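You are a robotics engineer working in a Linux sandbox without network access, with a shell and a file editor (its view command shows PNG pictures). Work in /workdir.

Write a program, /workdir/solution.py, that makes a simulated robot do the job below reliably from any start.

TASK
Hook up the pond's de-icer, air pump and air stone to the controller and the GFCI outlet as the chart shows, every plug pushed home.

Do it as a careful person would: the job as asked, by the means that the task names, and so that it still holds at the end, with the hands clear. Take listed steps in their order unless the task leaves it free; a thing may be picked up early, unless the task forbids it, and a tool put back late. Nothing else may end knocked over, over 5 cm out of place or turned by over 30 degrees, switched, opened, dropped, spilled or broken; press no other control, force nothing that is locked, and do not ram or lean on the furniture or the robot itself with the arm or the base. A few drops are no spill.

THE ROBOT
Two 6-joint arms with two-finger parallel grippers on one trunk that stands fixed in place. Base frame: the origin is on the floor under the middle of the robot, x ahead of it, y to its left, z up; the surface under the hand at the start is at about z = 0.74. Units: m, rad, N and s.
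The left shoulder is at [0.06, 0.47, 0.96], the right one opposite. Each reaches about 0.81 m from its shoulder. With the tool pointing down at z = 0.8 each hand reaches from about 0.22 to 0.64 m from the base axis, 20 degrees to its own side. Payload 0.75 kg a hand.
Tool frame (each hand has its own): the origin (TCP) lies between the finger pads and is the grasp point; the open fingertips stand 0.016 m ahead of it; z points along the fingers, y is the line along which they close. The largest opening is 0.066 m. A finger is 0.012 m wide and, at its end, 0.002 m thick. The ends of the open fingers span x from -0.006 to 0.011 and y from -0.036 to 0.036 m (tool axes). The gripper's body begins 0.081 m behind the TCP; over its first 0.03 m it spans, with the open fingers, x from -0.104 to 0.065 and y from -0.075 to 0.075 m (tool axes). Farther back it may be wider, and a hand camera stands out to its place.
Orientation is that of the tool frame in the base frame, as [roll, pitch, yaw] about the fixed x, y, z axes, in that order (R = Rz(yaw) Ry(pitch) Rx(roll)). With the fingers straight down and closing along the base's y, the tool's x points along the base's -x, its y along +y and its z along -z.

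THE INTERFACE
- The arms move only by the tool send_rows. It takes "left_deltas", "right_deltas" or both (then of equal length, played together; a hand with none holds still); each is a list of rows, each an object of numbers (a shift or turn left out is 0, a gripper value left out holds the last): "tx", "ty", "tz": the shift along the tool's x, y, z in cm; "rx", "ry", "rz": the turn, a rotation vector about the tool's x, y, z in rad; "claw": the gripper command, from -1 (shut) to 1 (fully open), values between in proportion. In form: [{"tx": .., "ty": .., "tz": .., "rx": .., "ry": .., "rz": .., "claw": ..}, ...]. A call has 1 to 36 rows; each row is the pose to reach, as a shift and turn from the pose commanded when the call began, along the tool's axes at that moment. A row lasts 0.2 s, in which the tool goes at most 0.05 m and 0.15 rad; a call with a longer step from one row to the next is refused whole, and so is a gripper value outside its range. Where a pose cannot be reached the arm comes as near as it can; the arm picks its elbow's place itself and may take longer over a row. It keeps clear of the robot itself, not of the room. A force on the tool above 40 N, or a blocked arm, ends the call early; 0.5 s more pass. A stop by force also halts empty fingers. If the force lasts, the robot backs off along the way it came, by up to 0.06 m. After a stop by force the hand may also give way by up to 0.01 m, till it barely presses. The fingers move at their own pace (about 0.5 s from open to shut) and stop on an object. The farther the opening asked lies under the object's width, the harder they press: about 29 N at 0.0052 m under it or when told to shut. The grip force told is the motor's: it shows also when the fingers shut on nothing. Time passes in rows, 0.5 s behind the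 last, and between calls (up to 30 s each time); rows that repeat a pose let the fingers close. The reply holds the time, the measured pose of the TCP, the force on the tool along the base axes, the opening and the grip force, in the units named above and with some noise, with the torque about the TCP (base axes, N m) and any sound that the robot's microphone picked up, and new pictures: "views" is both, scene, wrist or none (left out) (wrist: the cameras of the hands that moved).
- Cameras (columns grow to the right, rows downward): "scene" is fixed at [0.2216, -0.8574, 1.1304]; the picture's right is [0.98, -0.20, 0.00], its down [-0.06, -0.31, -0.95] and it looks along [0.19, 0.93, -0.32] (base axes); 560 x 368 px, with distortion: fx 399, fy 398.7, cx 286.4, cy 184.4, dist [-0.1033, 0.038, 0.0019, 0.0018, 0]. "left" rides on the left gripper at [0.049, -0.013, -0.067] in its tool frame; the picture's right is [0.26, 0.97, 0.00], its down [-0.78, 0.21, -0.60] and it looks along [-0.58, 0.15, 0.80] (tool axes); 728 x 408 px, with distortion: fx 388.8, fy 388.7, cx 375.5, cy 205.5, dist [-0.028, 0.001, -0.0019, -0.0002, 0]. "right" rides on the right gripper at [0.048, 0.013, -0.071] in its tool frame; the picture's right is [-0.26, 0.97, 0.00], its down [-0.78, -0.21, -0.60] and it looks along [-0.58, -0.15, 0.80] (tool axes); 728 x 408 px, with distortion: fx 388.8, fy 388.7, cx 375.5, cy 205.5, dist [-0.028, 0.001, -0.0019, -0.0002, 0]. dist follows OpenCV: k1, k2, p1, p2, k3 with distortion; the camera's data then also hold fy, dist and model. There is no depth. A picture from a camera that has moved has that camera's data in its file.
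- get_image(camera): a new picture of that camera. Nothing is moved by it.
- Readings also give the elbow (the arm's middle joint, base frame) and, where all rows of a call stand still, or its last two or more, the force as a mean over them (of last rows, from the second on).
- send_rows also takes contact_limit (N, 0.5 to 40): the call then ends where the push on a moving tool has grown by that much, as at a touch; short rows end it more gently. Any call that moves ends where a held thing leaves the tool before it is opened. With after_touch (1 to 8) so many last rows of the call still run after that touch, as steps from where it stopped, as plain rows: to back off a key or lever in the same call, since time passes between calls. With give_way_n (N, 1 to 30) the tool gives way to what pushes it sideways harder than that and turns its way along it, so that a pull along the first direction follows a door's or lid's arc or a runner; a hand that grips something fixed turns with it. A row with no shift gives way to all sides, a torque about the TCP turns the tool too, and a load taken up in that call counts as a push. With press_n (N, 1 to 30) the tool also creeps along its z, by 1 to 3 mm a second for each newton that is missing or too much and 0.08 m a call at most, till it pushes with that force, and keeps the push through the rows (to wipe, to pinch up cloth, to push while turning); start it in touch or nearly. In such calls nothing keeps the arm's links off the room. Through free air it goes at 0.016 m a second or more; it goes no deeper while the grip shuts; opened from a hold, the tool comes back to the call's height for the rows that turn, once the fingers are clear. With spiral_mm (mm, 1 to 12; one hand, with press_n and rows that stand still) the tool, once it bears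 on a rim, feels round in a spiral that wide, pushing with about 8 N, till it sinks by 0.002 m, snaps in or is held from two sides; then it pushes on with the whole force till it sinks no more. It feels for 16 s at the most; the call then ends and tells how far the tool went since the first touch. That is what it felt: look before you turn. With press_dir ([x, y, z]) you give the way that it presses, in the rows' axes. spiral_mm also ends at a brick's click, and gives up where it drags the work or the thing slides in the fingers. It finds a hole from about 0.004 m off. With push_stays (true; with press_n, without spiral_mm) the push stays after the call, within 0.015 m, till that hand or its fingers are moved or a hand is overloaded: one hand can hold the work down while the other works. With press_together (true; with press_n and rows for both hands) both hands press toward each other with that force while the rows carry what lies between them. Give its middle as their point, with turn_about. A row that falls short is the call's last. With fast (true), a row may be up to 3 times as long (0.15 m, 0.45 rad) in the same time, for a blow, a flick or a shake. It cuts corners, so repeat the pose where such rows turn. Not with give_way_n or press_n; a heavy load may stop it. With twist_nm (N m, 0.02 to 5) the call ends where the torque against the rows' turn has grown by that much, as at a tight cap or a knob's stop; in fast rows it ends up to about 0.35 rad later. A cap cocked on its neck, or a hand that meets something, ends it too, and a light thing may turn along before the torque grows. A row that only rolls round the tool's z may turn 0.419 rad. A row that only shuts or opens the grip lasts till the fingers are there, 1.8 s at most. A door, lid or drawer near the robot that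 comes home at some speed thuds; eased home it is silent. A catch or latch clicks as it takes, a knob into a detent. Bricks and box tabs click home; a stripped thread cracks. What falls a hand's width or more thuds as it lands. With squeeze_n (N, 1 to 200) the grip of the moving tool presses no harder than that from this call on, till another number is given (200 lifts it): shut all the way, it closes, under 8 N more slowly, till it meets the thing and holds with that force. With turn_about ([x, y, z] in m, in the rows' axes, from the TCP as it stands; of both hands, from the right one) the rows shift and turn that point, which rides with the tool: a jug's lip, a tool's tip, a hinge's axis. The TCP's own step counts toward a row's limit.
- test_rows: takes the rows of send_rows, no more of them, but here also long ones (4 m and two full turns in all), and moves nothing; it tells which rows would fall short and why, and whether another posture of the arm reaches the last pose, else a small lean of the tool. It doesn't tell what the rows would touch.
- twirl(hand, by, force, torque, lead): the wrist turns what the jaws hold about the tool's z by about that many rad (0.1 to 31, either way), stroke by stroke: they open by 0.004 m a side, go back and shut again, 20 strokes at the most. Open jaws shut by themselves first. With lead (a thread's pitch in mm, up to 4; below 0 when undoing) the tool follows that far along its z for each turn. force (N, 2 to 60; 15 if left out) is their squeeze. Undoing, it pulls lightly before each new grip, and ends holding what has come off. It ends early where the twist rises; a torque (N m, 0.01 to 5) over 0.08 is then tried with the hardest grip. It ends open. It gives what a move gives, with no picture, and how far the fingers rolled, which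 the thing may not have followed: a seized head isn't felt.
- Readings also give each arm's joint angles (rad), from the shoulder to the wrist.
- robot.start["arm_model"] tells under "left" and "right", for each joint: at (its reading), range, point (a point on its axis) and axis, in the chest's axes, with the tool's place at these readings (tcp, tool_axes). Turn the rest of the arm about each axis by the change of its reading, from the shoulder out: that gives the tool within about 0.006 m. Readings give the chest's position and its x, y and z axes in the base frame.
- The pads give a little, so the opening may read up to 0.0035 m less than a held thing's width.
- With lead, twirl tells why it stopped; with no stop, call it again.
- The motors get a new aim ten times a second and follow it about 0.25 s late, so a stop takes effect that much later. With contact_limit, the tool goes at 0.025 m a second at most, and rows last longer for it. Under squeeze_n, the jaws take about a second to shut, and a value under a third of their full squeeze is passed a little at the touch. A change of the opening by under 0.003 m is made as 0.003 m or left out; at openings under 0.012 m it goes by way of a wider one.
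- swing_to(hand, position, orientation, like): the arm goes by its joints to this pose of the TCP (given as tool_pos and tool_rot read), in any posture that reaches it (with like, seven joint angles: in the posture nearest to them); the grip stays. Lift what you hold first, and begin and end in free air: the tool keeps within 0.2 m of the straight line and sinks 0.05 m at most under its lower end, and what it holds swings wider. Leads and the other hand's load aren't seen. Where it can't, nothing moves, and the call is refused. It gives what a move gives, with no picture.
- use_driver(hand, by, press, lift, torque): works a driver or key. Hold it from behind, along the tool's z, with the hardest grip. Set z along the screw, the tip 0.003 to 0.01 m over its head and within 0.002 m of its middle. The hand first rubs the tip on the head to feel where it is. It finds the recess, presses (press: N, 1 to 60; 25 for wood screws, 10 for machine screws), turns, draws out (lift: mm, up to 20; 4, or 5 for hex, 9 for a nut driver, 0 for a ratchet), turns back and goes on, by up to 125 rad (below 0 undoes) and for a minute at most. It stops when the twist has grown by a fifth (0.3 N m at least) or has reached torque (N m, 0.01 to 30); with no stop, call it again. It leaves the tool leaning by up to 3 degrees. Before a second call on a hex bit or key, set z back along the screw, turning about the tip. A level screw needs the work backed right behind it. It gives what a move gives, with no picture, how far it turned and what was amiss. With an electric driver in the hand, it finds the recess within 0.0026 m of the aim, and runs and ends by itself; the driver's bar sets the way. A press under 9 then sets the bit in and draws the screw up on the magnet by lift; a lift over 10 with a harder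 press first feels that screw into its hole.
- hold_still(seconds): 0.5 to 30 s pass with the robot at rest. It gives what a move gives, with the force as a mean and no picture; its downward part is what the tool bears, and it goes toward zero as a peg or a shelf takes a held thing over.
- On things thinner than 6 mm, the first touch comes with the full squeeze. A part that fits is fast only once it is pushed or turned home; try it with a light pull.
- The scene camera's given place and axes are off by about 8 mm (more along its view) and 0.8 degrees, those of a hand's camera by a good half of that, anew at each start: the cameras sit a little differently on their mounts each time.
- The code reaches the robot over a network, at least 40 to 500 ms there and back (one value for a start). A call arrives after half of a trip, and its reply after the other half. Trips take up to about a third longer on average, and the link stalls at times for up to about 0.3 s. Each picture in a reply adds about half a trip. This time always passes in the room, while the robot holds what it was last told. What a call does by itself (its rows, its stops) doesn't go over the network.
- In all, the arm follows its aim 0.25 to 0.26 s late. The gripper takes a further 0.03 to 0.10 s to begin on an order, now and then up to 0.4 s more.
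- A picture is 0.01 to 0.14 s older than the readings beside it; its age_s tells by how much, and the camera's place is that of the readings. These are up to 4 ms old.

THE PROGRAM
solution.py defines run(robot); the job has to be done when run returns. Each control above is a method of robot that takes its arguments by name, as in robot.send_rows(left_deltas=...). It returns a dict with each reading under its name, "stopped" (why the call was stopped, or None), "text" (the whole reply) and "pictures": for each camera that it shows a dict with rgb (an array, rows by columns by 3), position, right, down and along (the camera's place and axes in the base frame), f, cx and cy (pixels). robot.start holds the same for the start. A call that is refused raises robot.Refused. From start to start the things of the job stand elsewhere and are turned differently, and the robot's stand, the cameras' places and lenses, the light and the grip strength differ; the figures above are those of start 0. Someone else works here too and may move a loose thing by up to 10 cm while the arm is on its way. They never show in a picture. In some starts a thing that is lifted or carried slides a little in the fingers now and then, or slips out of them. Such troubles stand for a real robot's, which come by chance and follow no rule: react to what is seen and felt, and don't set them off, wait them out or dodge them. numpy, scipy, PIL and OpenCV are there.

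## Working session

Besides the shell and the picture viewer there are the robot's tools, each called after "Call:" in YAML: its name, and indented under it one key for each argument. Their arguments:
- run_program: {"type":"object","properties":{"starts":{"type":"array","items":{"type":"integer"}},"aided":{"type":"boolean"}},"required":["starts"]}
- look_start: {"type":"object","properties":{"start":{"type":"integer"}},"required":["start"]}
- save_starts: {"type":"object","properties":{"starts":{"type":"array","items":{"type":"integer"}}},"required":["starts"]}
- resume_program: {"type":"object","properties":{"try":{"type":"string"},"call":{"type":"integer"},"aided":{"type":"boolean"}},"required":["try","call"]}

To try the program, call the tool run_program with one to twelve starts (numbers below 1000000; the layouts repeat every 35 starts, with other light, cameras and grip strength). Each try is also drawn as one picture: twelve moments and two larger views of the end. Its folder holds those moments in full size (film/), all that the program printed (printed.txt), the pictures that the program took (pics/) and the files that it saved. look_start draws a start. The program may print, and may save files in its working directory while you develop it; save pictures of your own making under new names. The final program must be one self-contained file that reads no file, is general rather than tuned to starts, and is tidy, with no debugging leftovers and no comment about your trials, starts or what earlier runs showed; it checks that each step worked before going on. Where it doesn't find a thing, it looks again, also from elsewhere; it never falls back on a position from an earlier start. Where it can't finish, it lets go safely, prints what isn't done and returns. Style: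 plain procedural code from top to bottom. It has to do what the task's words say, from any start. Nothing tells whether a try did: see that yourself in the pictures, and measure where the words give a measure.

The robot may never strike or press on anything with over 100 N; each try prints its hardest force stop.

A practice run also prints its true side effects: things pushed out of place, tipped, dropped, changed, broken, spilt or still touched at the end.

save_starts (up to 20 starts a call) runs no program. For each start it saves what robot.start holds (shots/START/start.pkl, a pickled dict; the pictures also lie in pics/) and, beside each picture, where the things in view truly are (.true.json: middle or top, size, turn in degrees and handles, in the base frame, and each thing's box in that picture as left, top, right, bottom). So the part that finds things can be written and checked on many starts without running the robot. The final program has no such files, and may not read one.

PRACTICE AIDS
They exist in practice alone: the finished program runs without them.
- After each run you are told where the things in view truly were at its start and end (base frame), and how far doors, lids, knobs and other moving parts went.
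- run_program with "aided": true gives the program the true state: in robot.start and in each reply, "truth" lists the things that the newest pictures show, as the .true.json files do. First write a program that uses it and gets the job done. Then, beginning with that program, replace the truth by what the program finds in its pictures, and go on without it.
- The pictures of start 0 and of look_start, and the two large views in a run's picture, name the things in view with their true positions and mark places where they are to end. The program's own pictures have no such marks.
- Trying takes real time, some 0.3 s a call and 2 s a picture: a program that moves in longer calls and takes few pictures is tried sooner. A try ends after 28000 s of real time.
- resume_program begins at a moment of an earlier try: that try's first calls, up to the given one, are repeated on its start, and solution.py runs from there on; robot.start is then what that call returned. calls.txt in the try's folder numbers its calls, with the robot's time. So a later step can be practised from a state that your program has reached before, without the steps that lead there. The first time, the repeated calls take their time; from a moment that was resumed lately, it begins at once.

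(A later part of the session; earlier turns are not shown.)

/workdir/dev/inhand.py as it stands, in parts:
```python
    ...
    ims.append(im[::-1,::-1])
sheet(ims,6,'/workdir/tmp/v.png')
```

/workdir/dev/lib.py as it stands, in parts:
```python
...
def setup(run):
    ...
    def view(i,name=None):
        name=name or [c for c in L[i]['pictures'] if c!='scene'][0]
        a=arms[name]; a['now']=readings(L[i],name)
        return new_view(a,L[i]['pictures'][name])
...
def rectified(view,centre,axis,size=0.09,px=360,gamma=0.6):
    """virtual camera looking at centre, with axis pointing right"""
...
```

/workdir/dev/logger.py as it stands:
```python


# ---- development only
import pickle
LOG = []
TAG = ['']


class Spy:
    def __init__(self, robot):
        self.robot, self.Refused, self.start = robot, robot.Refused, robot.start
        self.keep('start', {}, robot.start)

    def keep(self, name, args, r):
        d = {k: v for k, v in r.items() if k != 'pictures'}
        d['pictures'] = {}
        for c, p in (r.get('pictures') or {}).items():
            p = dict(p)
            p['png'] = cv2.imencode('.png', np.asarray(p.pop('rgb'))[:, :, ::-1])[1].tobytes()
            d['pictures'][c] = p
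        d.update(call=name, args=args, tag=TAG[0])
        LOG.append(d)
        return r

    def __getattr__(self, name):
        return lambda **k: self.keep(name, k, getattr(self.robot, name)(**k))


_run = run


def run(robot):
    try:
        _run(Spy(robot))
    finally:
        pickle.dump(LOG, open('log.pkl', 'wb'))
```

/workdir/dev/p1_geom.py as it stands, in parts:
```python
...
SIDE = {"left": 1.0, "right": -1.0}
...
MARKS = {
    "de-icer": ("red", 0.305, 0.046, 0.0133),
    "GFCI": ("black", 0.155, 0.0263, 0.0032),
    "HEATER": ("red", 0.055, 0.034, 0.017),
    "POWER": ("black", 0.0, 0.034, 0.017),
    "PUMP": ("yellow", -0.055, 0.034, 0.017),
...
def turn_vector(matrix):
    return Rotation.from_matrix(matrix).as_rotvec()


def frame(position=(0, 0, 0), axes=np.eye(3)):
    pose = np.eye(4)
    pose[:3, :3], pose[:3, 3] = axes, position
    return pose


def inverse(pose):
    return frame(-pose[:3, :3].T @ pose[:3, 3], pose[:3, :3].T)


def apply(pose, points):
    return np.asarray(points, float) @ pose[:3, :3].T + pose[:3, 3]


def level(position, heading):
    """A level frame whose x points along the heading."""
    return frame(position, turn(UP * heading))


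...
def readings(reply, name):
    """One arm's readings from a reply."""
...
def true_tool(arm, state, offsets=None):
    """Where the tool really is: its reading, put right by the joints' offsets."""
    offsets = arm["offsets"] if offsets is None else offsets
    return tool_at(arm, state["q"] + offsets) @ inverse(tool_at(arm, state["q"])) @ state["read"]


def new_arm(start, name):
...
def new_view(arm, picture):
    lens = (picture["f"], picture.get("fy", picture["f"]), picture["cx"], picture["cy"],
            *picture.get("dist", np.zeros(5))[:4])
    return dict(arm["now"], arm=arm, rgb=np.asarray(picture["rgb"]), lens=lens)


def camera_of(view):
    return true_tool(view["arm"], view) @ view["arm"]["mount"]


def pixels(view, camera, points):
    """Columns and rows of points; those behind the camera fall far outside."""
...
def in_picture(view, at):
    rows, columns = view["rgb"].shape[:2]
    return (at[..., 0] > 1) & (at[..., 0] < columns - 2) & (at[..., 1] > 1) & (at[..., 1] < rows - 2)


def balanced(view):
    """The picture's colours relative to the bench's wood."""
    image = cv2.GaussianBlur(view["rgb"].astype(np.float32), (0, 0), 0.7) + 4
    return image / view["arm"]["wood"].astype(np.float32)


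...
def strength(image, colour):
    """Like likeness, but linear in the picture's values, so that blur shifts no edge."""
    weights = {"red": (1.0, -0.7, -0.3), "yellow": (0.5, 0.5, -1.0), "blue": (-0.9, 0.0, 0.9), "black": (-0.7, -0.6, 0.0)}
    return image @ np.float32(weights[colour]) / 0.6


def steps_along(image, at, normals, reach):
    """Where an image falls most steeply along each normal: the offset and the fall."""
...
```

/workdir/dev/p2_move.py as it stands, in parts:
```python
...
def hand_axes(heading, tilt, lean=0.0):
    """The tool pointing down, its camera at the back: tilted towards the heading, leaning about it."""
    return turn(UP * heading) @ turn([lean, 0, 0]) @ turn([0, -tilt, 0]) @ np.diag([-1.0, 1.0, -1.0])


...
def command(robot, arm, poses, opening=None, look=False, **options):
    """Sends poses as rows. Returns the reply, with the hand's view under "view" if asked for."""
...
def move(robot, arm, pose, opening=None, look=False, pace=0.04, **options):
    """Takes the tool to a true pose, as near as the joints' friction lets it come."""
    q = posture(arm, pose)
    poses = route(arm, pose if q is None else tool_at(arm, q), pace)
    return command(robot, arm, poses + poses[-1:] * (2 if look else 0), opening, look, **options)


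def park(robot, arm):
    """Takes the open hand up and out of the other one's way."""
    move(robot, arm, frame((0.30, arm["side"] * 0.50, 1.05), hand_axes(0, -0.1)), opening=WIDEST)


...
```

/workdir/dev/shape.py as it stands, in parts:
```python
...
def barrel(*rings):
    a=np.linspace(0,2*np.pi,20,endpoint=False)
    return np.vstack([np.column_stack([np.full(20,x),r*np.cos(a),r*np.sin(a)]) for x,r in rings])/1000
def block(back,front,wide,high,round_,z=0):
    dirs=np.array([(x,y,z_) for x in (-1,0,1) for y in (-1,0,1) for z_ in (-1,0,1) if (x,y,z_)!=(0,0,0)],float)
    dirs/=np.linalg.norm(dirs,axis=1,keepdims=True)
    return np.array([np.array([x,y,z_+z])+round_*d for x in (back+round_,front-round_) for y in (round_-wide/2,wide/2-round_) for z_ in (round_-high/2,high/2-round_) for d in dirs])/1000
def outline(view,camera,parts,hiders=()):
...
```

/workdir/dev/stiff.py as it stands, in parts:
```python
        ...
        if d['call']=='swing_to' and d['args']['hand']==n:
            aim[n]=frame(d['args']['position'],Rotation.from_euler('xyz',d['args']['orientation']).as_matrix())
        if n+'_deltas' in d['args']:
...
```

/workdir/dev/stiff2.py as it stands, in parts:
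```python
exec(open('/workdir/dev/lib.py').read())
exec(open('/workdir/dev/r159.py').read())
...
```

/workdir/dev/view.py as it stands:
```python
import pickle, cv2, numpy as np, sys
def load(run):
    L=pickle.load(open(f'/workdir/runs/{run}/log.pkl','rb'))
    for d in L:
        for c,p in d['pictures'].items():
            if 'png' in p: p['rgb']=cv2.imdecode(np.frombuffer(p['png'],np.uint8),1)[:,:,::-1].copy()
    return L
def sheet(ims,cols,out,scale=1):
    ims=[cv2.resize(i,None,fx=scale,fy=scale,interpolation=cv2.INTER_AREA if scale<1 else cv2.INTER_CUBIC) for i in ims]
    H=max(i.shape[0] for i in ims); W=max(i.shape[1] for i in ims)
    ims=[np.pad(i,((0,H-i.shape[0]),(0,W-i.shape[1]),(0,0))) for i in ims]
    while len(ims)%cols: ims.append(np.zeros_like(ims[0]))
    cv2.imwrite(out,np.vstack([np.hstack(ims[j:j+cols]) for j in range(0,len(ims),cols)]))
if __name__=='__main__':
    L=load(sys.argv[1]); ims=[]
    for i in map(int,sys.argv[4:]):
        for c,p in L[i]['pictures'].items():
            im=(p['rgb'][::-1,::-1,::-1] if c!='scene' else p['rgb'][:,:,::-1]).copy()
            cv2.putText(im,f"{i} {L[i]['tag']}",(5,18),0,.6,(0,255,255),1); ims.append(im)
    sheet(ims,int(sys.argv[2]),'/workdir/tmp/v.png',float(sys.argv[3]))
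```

Call:
resume_program:
  try: "005_start0"
  call: 159
  aided: true

```text
start 0: the program ran to its end; ended at 355 s after 27 calls; force stops 0; side effects: none; picture: runs/007_start0/film.png
truly, at the start (base frame, m): red lead middle [0.404, 0.309, 0.744]; red plug middle [0.418, 0.525, 0.749], turned 0.0 degrees; red plug middle [0.416, 0.093, 0.749], turned 180.0 degrees; black lead middle [0.466, 0.3, 0.744]; black plug middle [0.478, 0.487, 0.752], turned -3.0 degrees; black plug middle [0.461, 0.117, 0.749], turned 177.0 degrees; blue hose middle [0.263, -0.134, 0.743]; blue plug middle [0.234, 0.035, 0.747], turned 13.0 degrees; blue plug middle [0.314, -0.299, 0.747], turned -167.0 degrees; yellow lead middle [0.48, -0.218, 0.743]; yellow plug middle [0.475, -0.054, 0.746], turned 3.0 degrees; yellow plug middle [0.491, -0.383, 0.746], turned -177.0 degrees
truly, at the end (base frame, m): red lead middle [0.372, 0.238, 0.752]; red plug middle [0.384, 0.442, 0.749], turned -13.0 degrees; red plug middle [0.491, 0.105, 0.778], turned -90.0 degrees; black lead middle [0.466, 0.3, 0.744]; black plug middle [0.462, 0.117, 0.749], turned 177.0 degrees; blue hose middle [0.263, -0.134, 0.743]; blue plug middle [0.234, 0.035, 0.747], turned 13.0 degrees; blue plug middle [0.314, -0.299, 0.747], turned -167.0 degrees; yellow lead middle [0.48, -0.218, 0.743]; yellow plug middle [0.475, -0.054, 0.746], turned 3.0 degrees; yellow plug middle [0.491, -0.383, 0.746], turned -177.0 degrees; chart middle [0.77, 0.02, 0.873], turned -90.0 degrees
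0.473, 0.105, 0.777], -90.0, 90)] {}
0.016 [-16.2  -0.5  -0.2] [ 0.3  0.1 -0.1] [-5.   4.8  0.3] 0.0168 [([0.475, 0.105, 0.777], -90.0, 90)] {}
0.014 [-14.1   0.1   0.2] [ 0.3  0.1 -0.1] [-4.   4.2  0.7] 0.0168 [([0.477, 0.105, 0.777], -90.0, 90)] {}
0.012 [-11.6   0.3   0.6] [ 0.2  0.1 -0. ] [-3.5  4.6  2.1] 0.0168 [([0.48, 0.106, 0.777], -90.0, 90)] {}
0.01 [-10.8  -0.3   1. ] [ 0.2  0.1 -0.2] [-3.8  4.6  1.2] 0.0168 [([0.48, 0.105, 0.778], -90.0, 90)] {}
0.008 [-10.   -0.3   0.7] [ 0.3  0.3 -0.1] [-7.1  6.9  1.7] 0.0168 [([0.481, 0.105, 0.778], -90.0, 90)] {}
2 [-8.9 -0.6  0.8] [0.1 0.2 0. ] [-5.8  3.8  3.2] 0.0168 [([0.482, 0.105, 0.778], -90.0, 90)] {}
4 [-8.4 -0.7  0.7] [0.1 0.2 0.1] [-10.7   6.    2.5] 0.0168 [([0.483, 0.105, 0.778], -90.0, 90)] {}
6 [-7.2 -0.6  1.2] [-0.1  0.2 -0. ] [-9.2  3.3  0.6] 0.0168 [([0.484, 0.105, 0.778], -90.0, 90)] {}
8 [-6.  -0.6  0.8] [0.2 0.2 0.2] [-15.5   7.4   3.7] 0.0168 [([0.485, 0.105, 0.778], -90.0, 90)] {}
10 [-5.  -1.   0.9] [-0.1  0.1  0.5] [-16.1   6.5   5.2] 0.0168 [([0.486, 0.105, 0.778], -90.0, 90)] {}
12 [-4.9 -1.1  0.8] [-0.1  0.3  0.3] [-16.9   4.3   3.4] 0.0168 [([0.486, 0.105, 0.778], -90.0, 90)] {}
14 [-4.7 -1.1  0.9] [-0.2  0.2  0.3] [-18.2   4.    2.9] 0.0168 [([0.486, 0.105, 0.778], -90.0, 90)] {}
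16 [-4.5 -1.1  0.8] [-0.2  0.2  0.3] [-19.4   2.5   3. ] 0.0168 [([0.487, 0.105, 0.778], -90.0, 90)] {}
18 [-4.1 -1.1  0.8] [-0.1  0.2  0.1] [-24.2   6.5   2.2] 0.0168 [([0.487, 0.105, 0.778], -90.0, 90)] {}
20 [-3.3 -1.   0.8] [-0.1  0.2  0.1] [-22.7   3.4  -0.7] 0.0168 [([0.488, 0.105, 0.778], -90.0, 90)] {}
22 [-0.7 -1.2  1.1] [-0.1 -0.  -0.3] [-22.4   1.5  -3.2] 0.0168 [([0.49, 0.105, 0.778], -90.0, 91)] {'heard': 'snap'}
24 [-0.1 -1.1  0.8] [-0.1 -0.1 -0.4] [-29.    4.4   0.9] 0.0168 [([0.491, 0.105, 0.778], -90.0, 90)] {}
26 [ 0.1 -0.4  1.1] [ 0.  0. -0.] [-1.7  3.6 -1.1] 0.0168 [([0.491, 0.105, 0.778], -90.0, 90)] {'stopped': 'stopped in row 3 (left hand): the arm was blocked; the commanded pose is now the measured one', 'stops so far': 1, 'stopped in row 3 (left hand)': 'the arm was blocked; the commanded pose is now the measured one'}
relax [-0.1 -0.5  1.1] [-0.1  0.2 -0. ] [-0.4  1.9 -8.8] 0.0168 [([0.491, 0.105, 0.778], -90.0, 90)] {'stops so far': 1}
open [ 2.  -1.3  2.6] [-0.1 -0.4 -0.4] [ 3.1 -2.9 -2.5] 0.0297 [([0.491, 0.105, 0.778], -90.0, 90)] {'stops so far': 1}
end [-67.   50.4  35.1] [  6.1   9.2 -70.2] [ 5.1 -3.3 -2.2] 0.0657 [([0.491, 0.105, 0.778], -90.0, 90)] {'stops so far': 1}
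```

```bash
cd /workdir
cat > dev/e5.py <<'E'

def run(robot):
    D = np.radians
    arms = [new_arm(robot.start, n) for n in SIDE]; left, right = arms
    park(robot, left)
    for heading, w in ((-11, 0.066), (-11, 0.025), (79, 0.025), (79, 0.066), (-101, 0.025)):
        move(robot, right, frame((0.32, -0.45, 0.95), hand_axes(D(heading), 0)), opening=w)
        command(robot, right, [right['aim']] * 3)
        robot.get_image(camera='scene')
E
cd dev; cat p1_geom.py p2_move.py e5.py logger.py > ../solution.py
```

```text
(no output)
```

Call:
run_program:
  starts: [0]
  aided: true

```text
start 0: the program ran to its end; ended at 30 s after 17 calls; force stops 0; side effects: none; picture: runs/008_start0/film.png
truly, at the start (base frame, m): red lead middle [0.404, 0.309, 0.744]; red plug middle [0.418, 0.525, 0.749], turned 0.0 degrees; red plug middle [0.416, 0.093, 0.749], turned 180.0 degrees; black lead middle [0.466, 0.3, 0.744]; black plug middle [0.478, 0.487, 0.752], turned -3.0 degrees; black plug middle [0.461, 0.117, 0.749], turned 177.0 degrees; blue hose middle [0.263, -0.134, 0.743]; blue plug middle [0.234, 0.035, 0.747], turned 13.0 degrees; blue plug middle [0.314, -0.299, 0.747], turned -167.0 degrees; yellow lead middle [0.48, -0.218, 0.743]; yellow plug middle [0.475, -0.054, 0.746], turned 3.0 degrees; yellow plug middle [0.491, -0.383, 0.746], turned -177.0 degrees
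truly, at the end (base frame, m): red lead middle [0.404, 0.309, 0.744]; red plug middle [0.418, 0.525, 0.749], turned 0.0 degrees; red plug middle [0.416, 0.093, 0.749], turned 180.0 degrees; black lead middle [0.466, 0.3, 0.744]; black plug middle [0.478, 0.487, 0.752], turned -3.0 degrees; black plug middle [0.461, 0.117, 0.749], turned 177.0 degrees; blue hose middle [0.263, -0.134, 0.743]; blue plug middle [0.234, 0.035, 0.747], turned 13.0 degrees; blue plug middle [0.314, -0.299, 0.747], turned -167.0 degrees; yellow lead middle [0.48, -0.218, 0.743]; yellow plug middle [0.475, -0.054, 0.746], turned 3.0 degrees; yellow plug middle [0.491, -0.383, 0.746], turned -177.0 degrees
```

```bash
cd /workdir; cat > dev/grip.py <<'E'
exec(open('/workdir/dev/lib.py').read())
L=load('008_start0'); arm=new_arm(L[0],'right'); arm['offsets']=D([0.33,0.18,0.25,-0.39,-2.47,0.12])
ims=[]
for i,d in enumerate(L):
    if d['call']!='get_image': continue
    s=readings(L[i-1],'right'); T=true_tool(arm,s); p=d['pictures']['scene']
    v=new_view(arm,p); cam=frame(p['position'],np.column_stack([p['right'],p['down'],p['along']]))
    side=abs(T[1,0])<0.5
    ax=T[:3,0] if side else T[:3,1]
    u=np.arange(-150,150,0.5)/1000; w=np.arange(-230,40,0.5)/1000
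    P=T[:3,3]+u[None,:,None]*ax+w[:,None,None]*T[:3,2]
    at=pixels(v,cam,P).astype(np.float32)
    im=cv2.remap(v['rgb'][:,:,::-1].copy(),at[...,0],at[...,1],cv2.INTER_CUBIC); im=(255*(im/255.)**.5).astype(np.uint8)
    o=im.copy()
    for k in range(-140,150,20): cv2.line(o,((k+150)*2,0),((k+150)*2,540),(0,255,0) if k==0 else (0,200,255),1)
    for k in range(-220,40,20): cv2.line(o,(0,(k+230)*2),(600,(k+230)*2),(0,255,0) if k==0 else (0,200,255),1)
    im=cv2.addWeighted(im,.8,o,.2,0); cv2.putText(im,('x' if side else 'y')+' right',(5,20),0,.6,(0,0,255)); ims.append(im)
sheet(ims,3,'/workdir/tmp/v.png')
E
OMP_NUM_THREADS=1 python3 dev/grip.py
```

```text
(no output)
```

View /workdir/tmp/v.png

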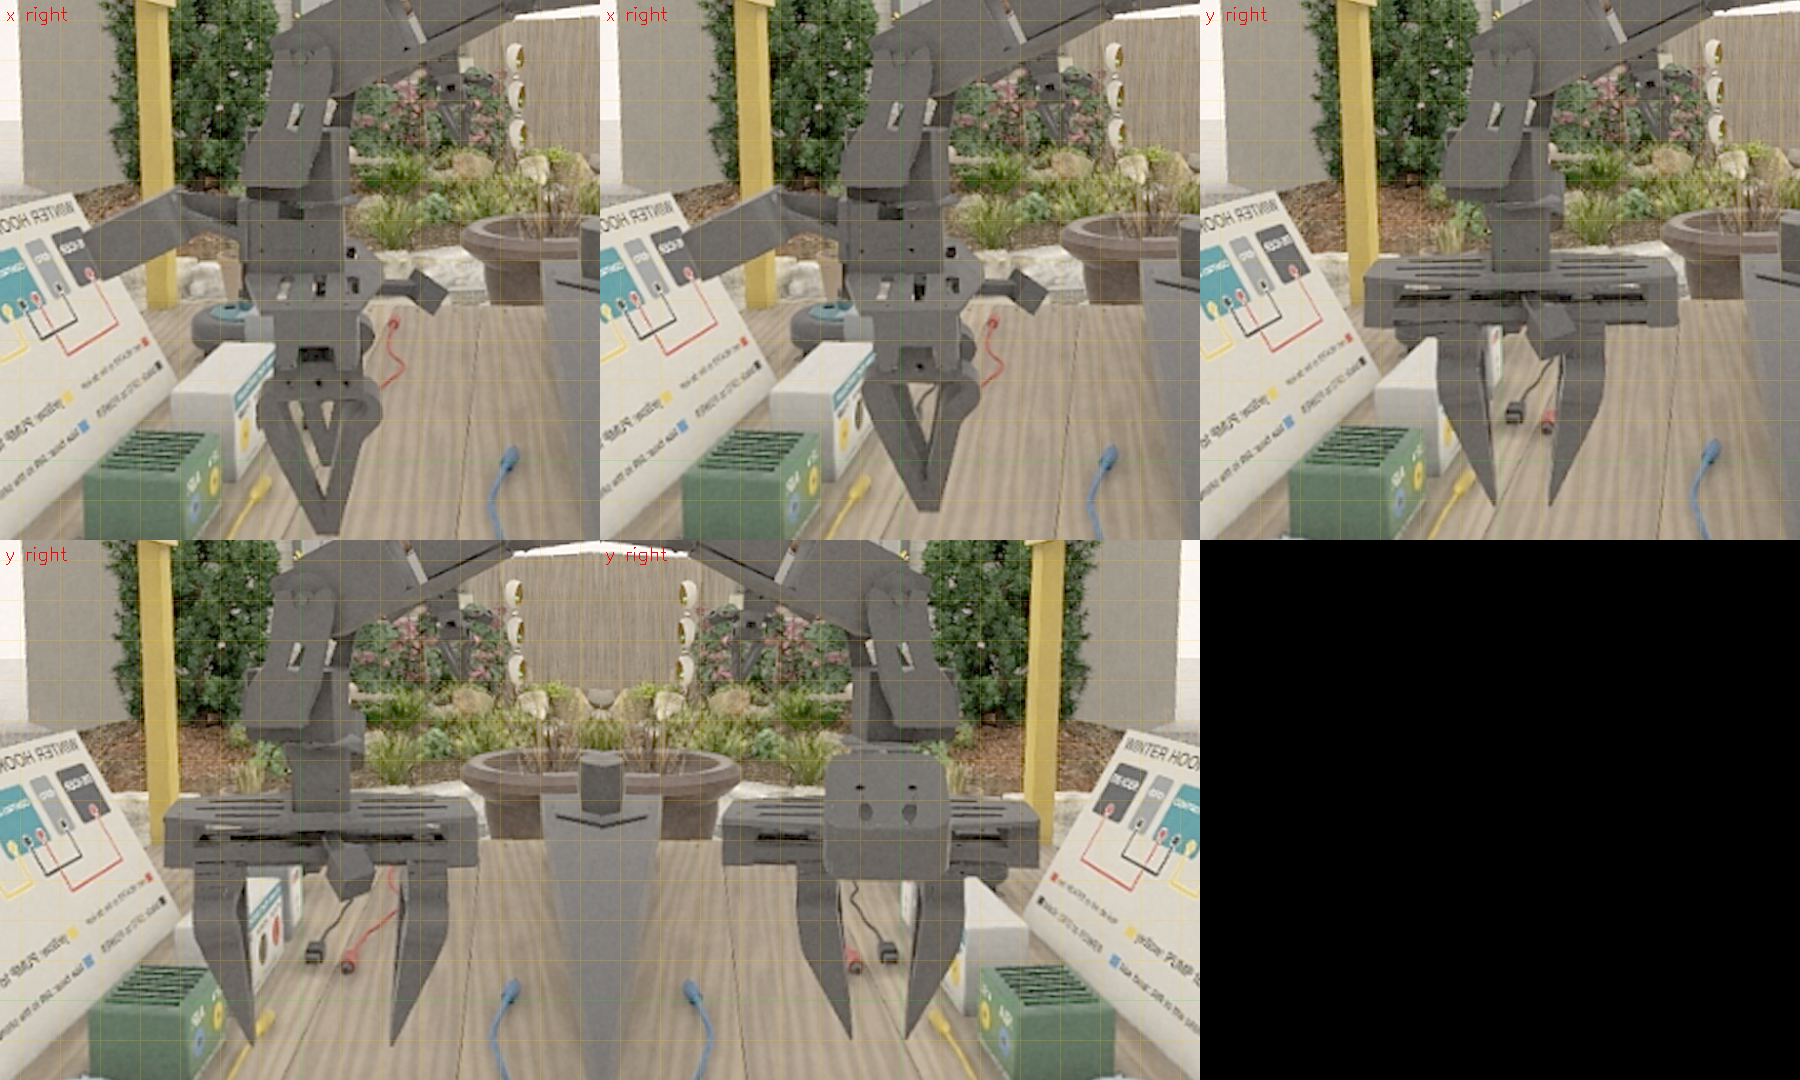

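```bash
cd /workdir
cat > dev/pins.py <<'E'
exec(open('/workdir/dev/shape.py').read())
L,arms,row,view=setup('005_start0')
P={'mains':((0.478,0.487,.752),87,11),'red':((0.418,0.525,.749),90,15),'iec':((0.461,0.117,.749),-93,14),'yellow':((0.491,-0.383,.746),-87,15),'blue':((0.314,-0.299,.747),-77,14)}
rel_=barrel((-30,4.55),(-40,3.1))
rb=lambda r: barrel((0,r-.9),(-.9,r),(-27.9,r),(-30,r-2.1))
M={'red':[rb(8.95),rel_],'yellow':[rb(6.45),rel_],'blue':[rb(7.5),rel_],'mains':[block(-30,0,25,24,2.7),rel_],'iec':[block(-30,0,22,18,2.3),rel_,block(-2,12,16,10,.7)]}
ims=[]
for kind,(c,h,front) in P.items():
    col=kind if kind in('red','yellow','blue') else 'black'
    for n,v in enumerate([view(i) for i,d in enumerate(L) if d['pictures'] and d['tag']==kind]):
        img=strength(balanced(v),col); cam=camera_of(v)
        pose=level(np.add(c,[0.004,0,.0]),D(h))@frame((front/1000,0,0))
        for reach in (16,12,8,4,3,3):
            rel=inverse(pose)@cam
            pts,N=outline(v,rel,M[kind],[barrel((-39,3.5),(-60,5))]); at=pixels(v,rel,pts); o,f=steps_along(img,at,N,reach)
            g=f>0.1; seen=at+o[:,None]*N
            r=least_squares(lambda x: np.r_[((pixels(v,cam,apply(pose@level(x[:3],x[3]),pts[g]))-seen[g])*N[g]).sum(1),x*[100,100,100*reach,10]],np.zeros(4),loss='cauchy',f_scale=0.12*reach,x_scale=1e-3)
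            pose=pose@level(r.x[:3],r.x[3])
        print(kind,n,(pose[:3,3]-c)*1e3,round(np.degrees(turn_vector(pose[:3,:3])[2])-h,1),np.mean(abs(r.fun)<.5).round(2))
        if n==2 and kind!='mains': continue
        if kind!='mains' and n!=0 and n!=1: continue
        im,proj=rectified(v,apply(pose,[0.006,0,0]),pose[:3,0],0.045,450)
        if kind=='mains': ex=[block(0,16,1.5,6.3,.2,3.5)+[0,s*.00635,0] for s in(-1,1)]+[barrel((0,2.4),(18,2.4))+[0,0,-.0075]]
        else: ex=[{'red':barrel((0,5),(12,5)),'yellow':barrel((0,2.5),(10,2.5)),'blue':barrel((0,3.5),(13,3.5)),'iec':block(0,12,16,10,.7)}[kind]]
        for part in ex+M[kind][:1]:
            cv2.polylines(im,[cv2.convexHull(np.int32(proj(apply(pose,part))*8))],True,(0,255,0),1,cv2.LINE_AA,3)
        ims.append(im)
sheet(ims,4,'/workdir/tmp/v.png')
E
OMP_NUM_THREADS=1 python3 dev/pins.py
```

```text
mains 0 [ 4.21  9.97 -3.78] 0.8 0.85
mains 1 [ 7.16  9.96 -2.89] 0.4 0.83
mains 2 [ 3.71 13.16 -4.05] 0.6 0.99
mains 3 [ 5.41  5.38 -4.93] 0.2 0.54
red 0 [ 3.15 13.55  0.29] -0.0 0.99
red 1 [ 4.3  14.06 -1.68] -0.0 0.91
red 2 [ 2.98 14.12 -1.03] -0.2 0.89
red 3 [ 3.34 13.2  -0.4 ] 0.0 0.96
iec 0 [  8.85 -13.64  -8.19] 0.9 0.68
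iec 1 [ 10.81 -13.52  -7.13] 0.3 0.71
iec 2 [  6.13 -19.78  -9.66] 1.0 0.65
iec 3 [  5.59 -10.78  -7.52] 0.3 0.65
yellow 0 [  6.82 -13.69  -1.36] -0.1 0.97
yellow 1 [  8.29 -14.92  -3.68] -0.4 0.96
yellow 2 [  6.34 -14.51  -2.37] -0.2 0.91
yellow 3 [  6.82 -13.75  -2.18] -0.2 0.96
blue 0 [  8.43 -12.12  -1.12] 0.5 0.95
blue 1 [ 10.14 -12.94  -2.57] 0.1 0.86
blue 2 [  7.72 -12.37  -0.9 ] 0.3 0.86
blue 3 [  8.09 -12.33  -0.92] 0.2 0.94
```

View /workdir/tmp/v.png

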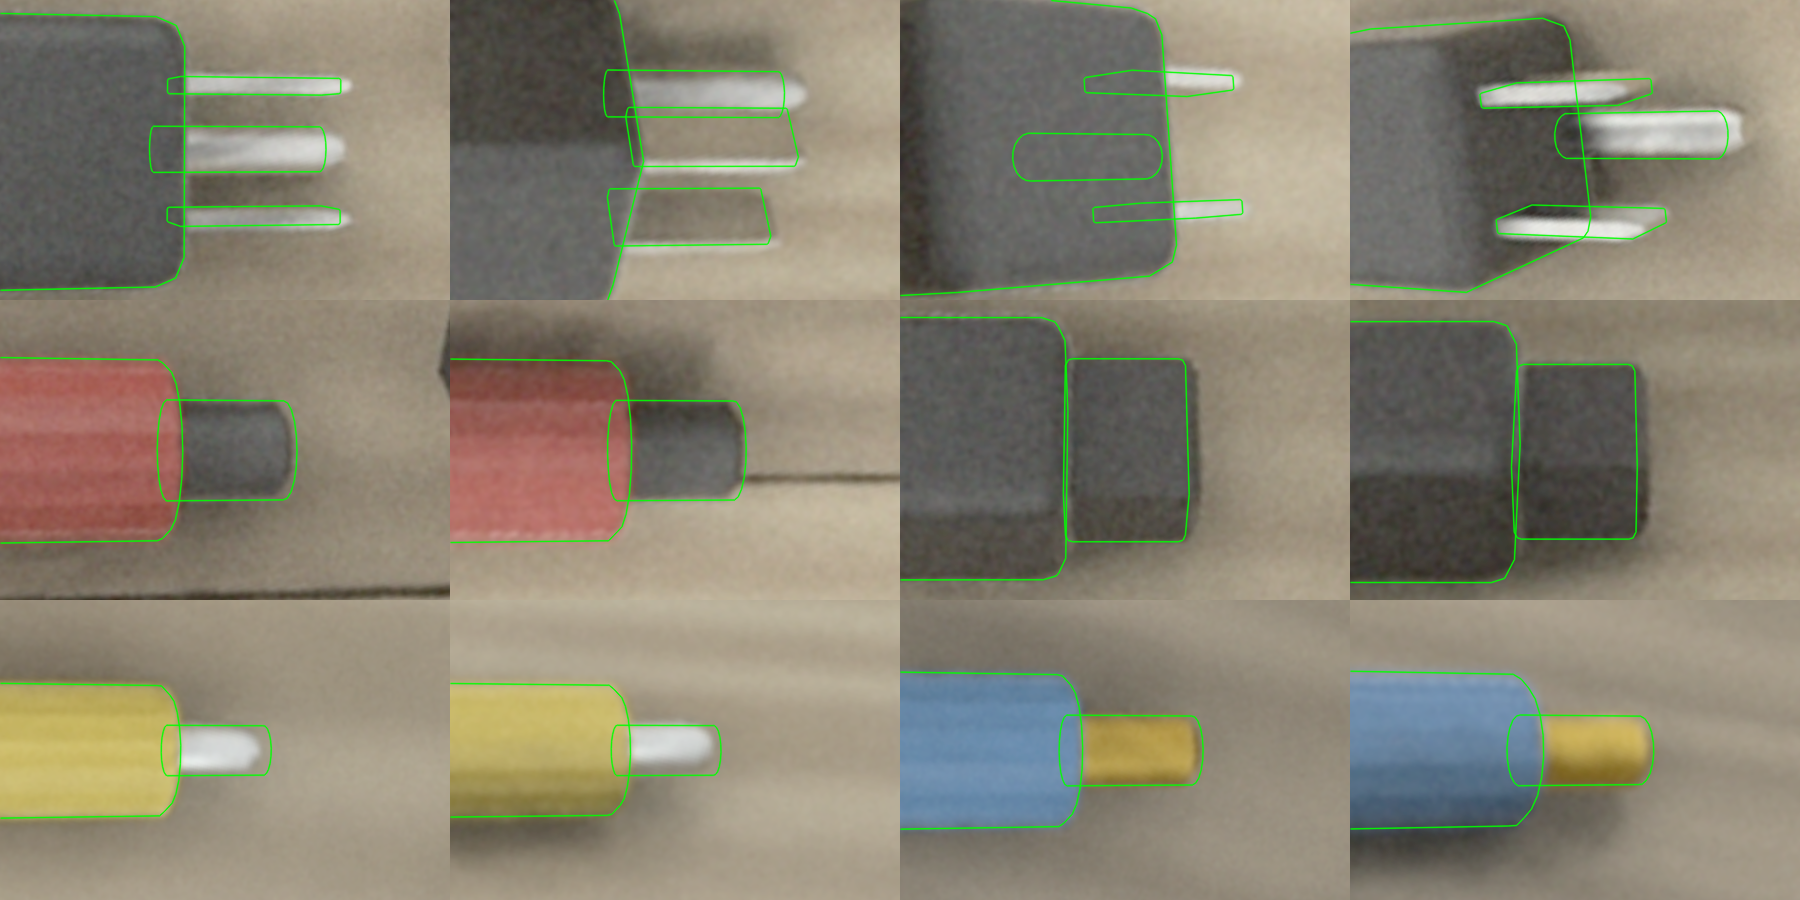

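```bash
cd /workdir
cat > dev/boxes.py <<'E'
exec(open('/workdir/dev/shape.py').read())
L,arms,row,view=setup('005_start0')
row[2,3]-=0.004
B=[(0,.18,.215,.395,.09),(0,.06,.117,.193,.114),(0,.09,-.083,.083,.091),(0,.12,-.223,-.127,.069),(0,.11,-.363,-.267,.045),(-.6,-.315,-.7,.7,.02)]
ims=[]
for i in (3,4,5,13,14,15,6,11,21):
    v=view(i); im=v['rgb'][:,:,::-1].copy(); cam=camera_of(v)
    for x0,x1,y0,y1,h in B:
        c=np.array([(x,y,z) for x in (x0,x1) for y in (y0,y1) for z in (0,h)])
        for a in range(8):
            for b in (1,2,4):
                if a&b: continue
                P=apply(row,c[a]+np.linspace(0,1,200)[:,None]*(c[a|b]-c[a])); at=pixels(v,cam,P)
                for p in at[in_picture(v,at)]: im[int(p[1]+.5),int(p[0]+.5)]=(0,255,0)
    ims.append(im[::-1,::-1])
sheet(ims,3,'/workdir/tmp/v.png',0.9)
E
OMP_NUM_THREADS=1 python3 dev/boxes.py
```

```text
(no output)
```

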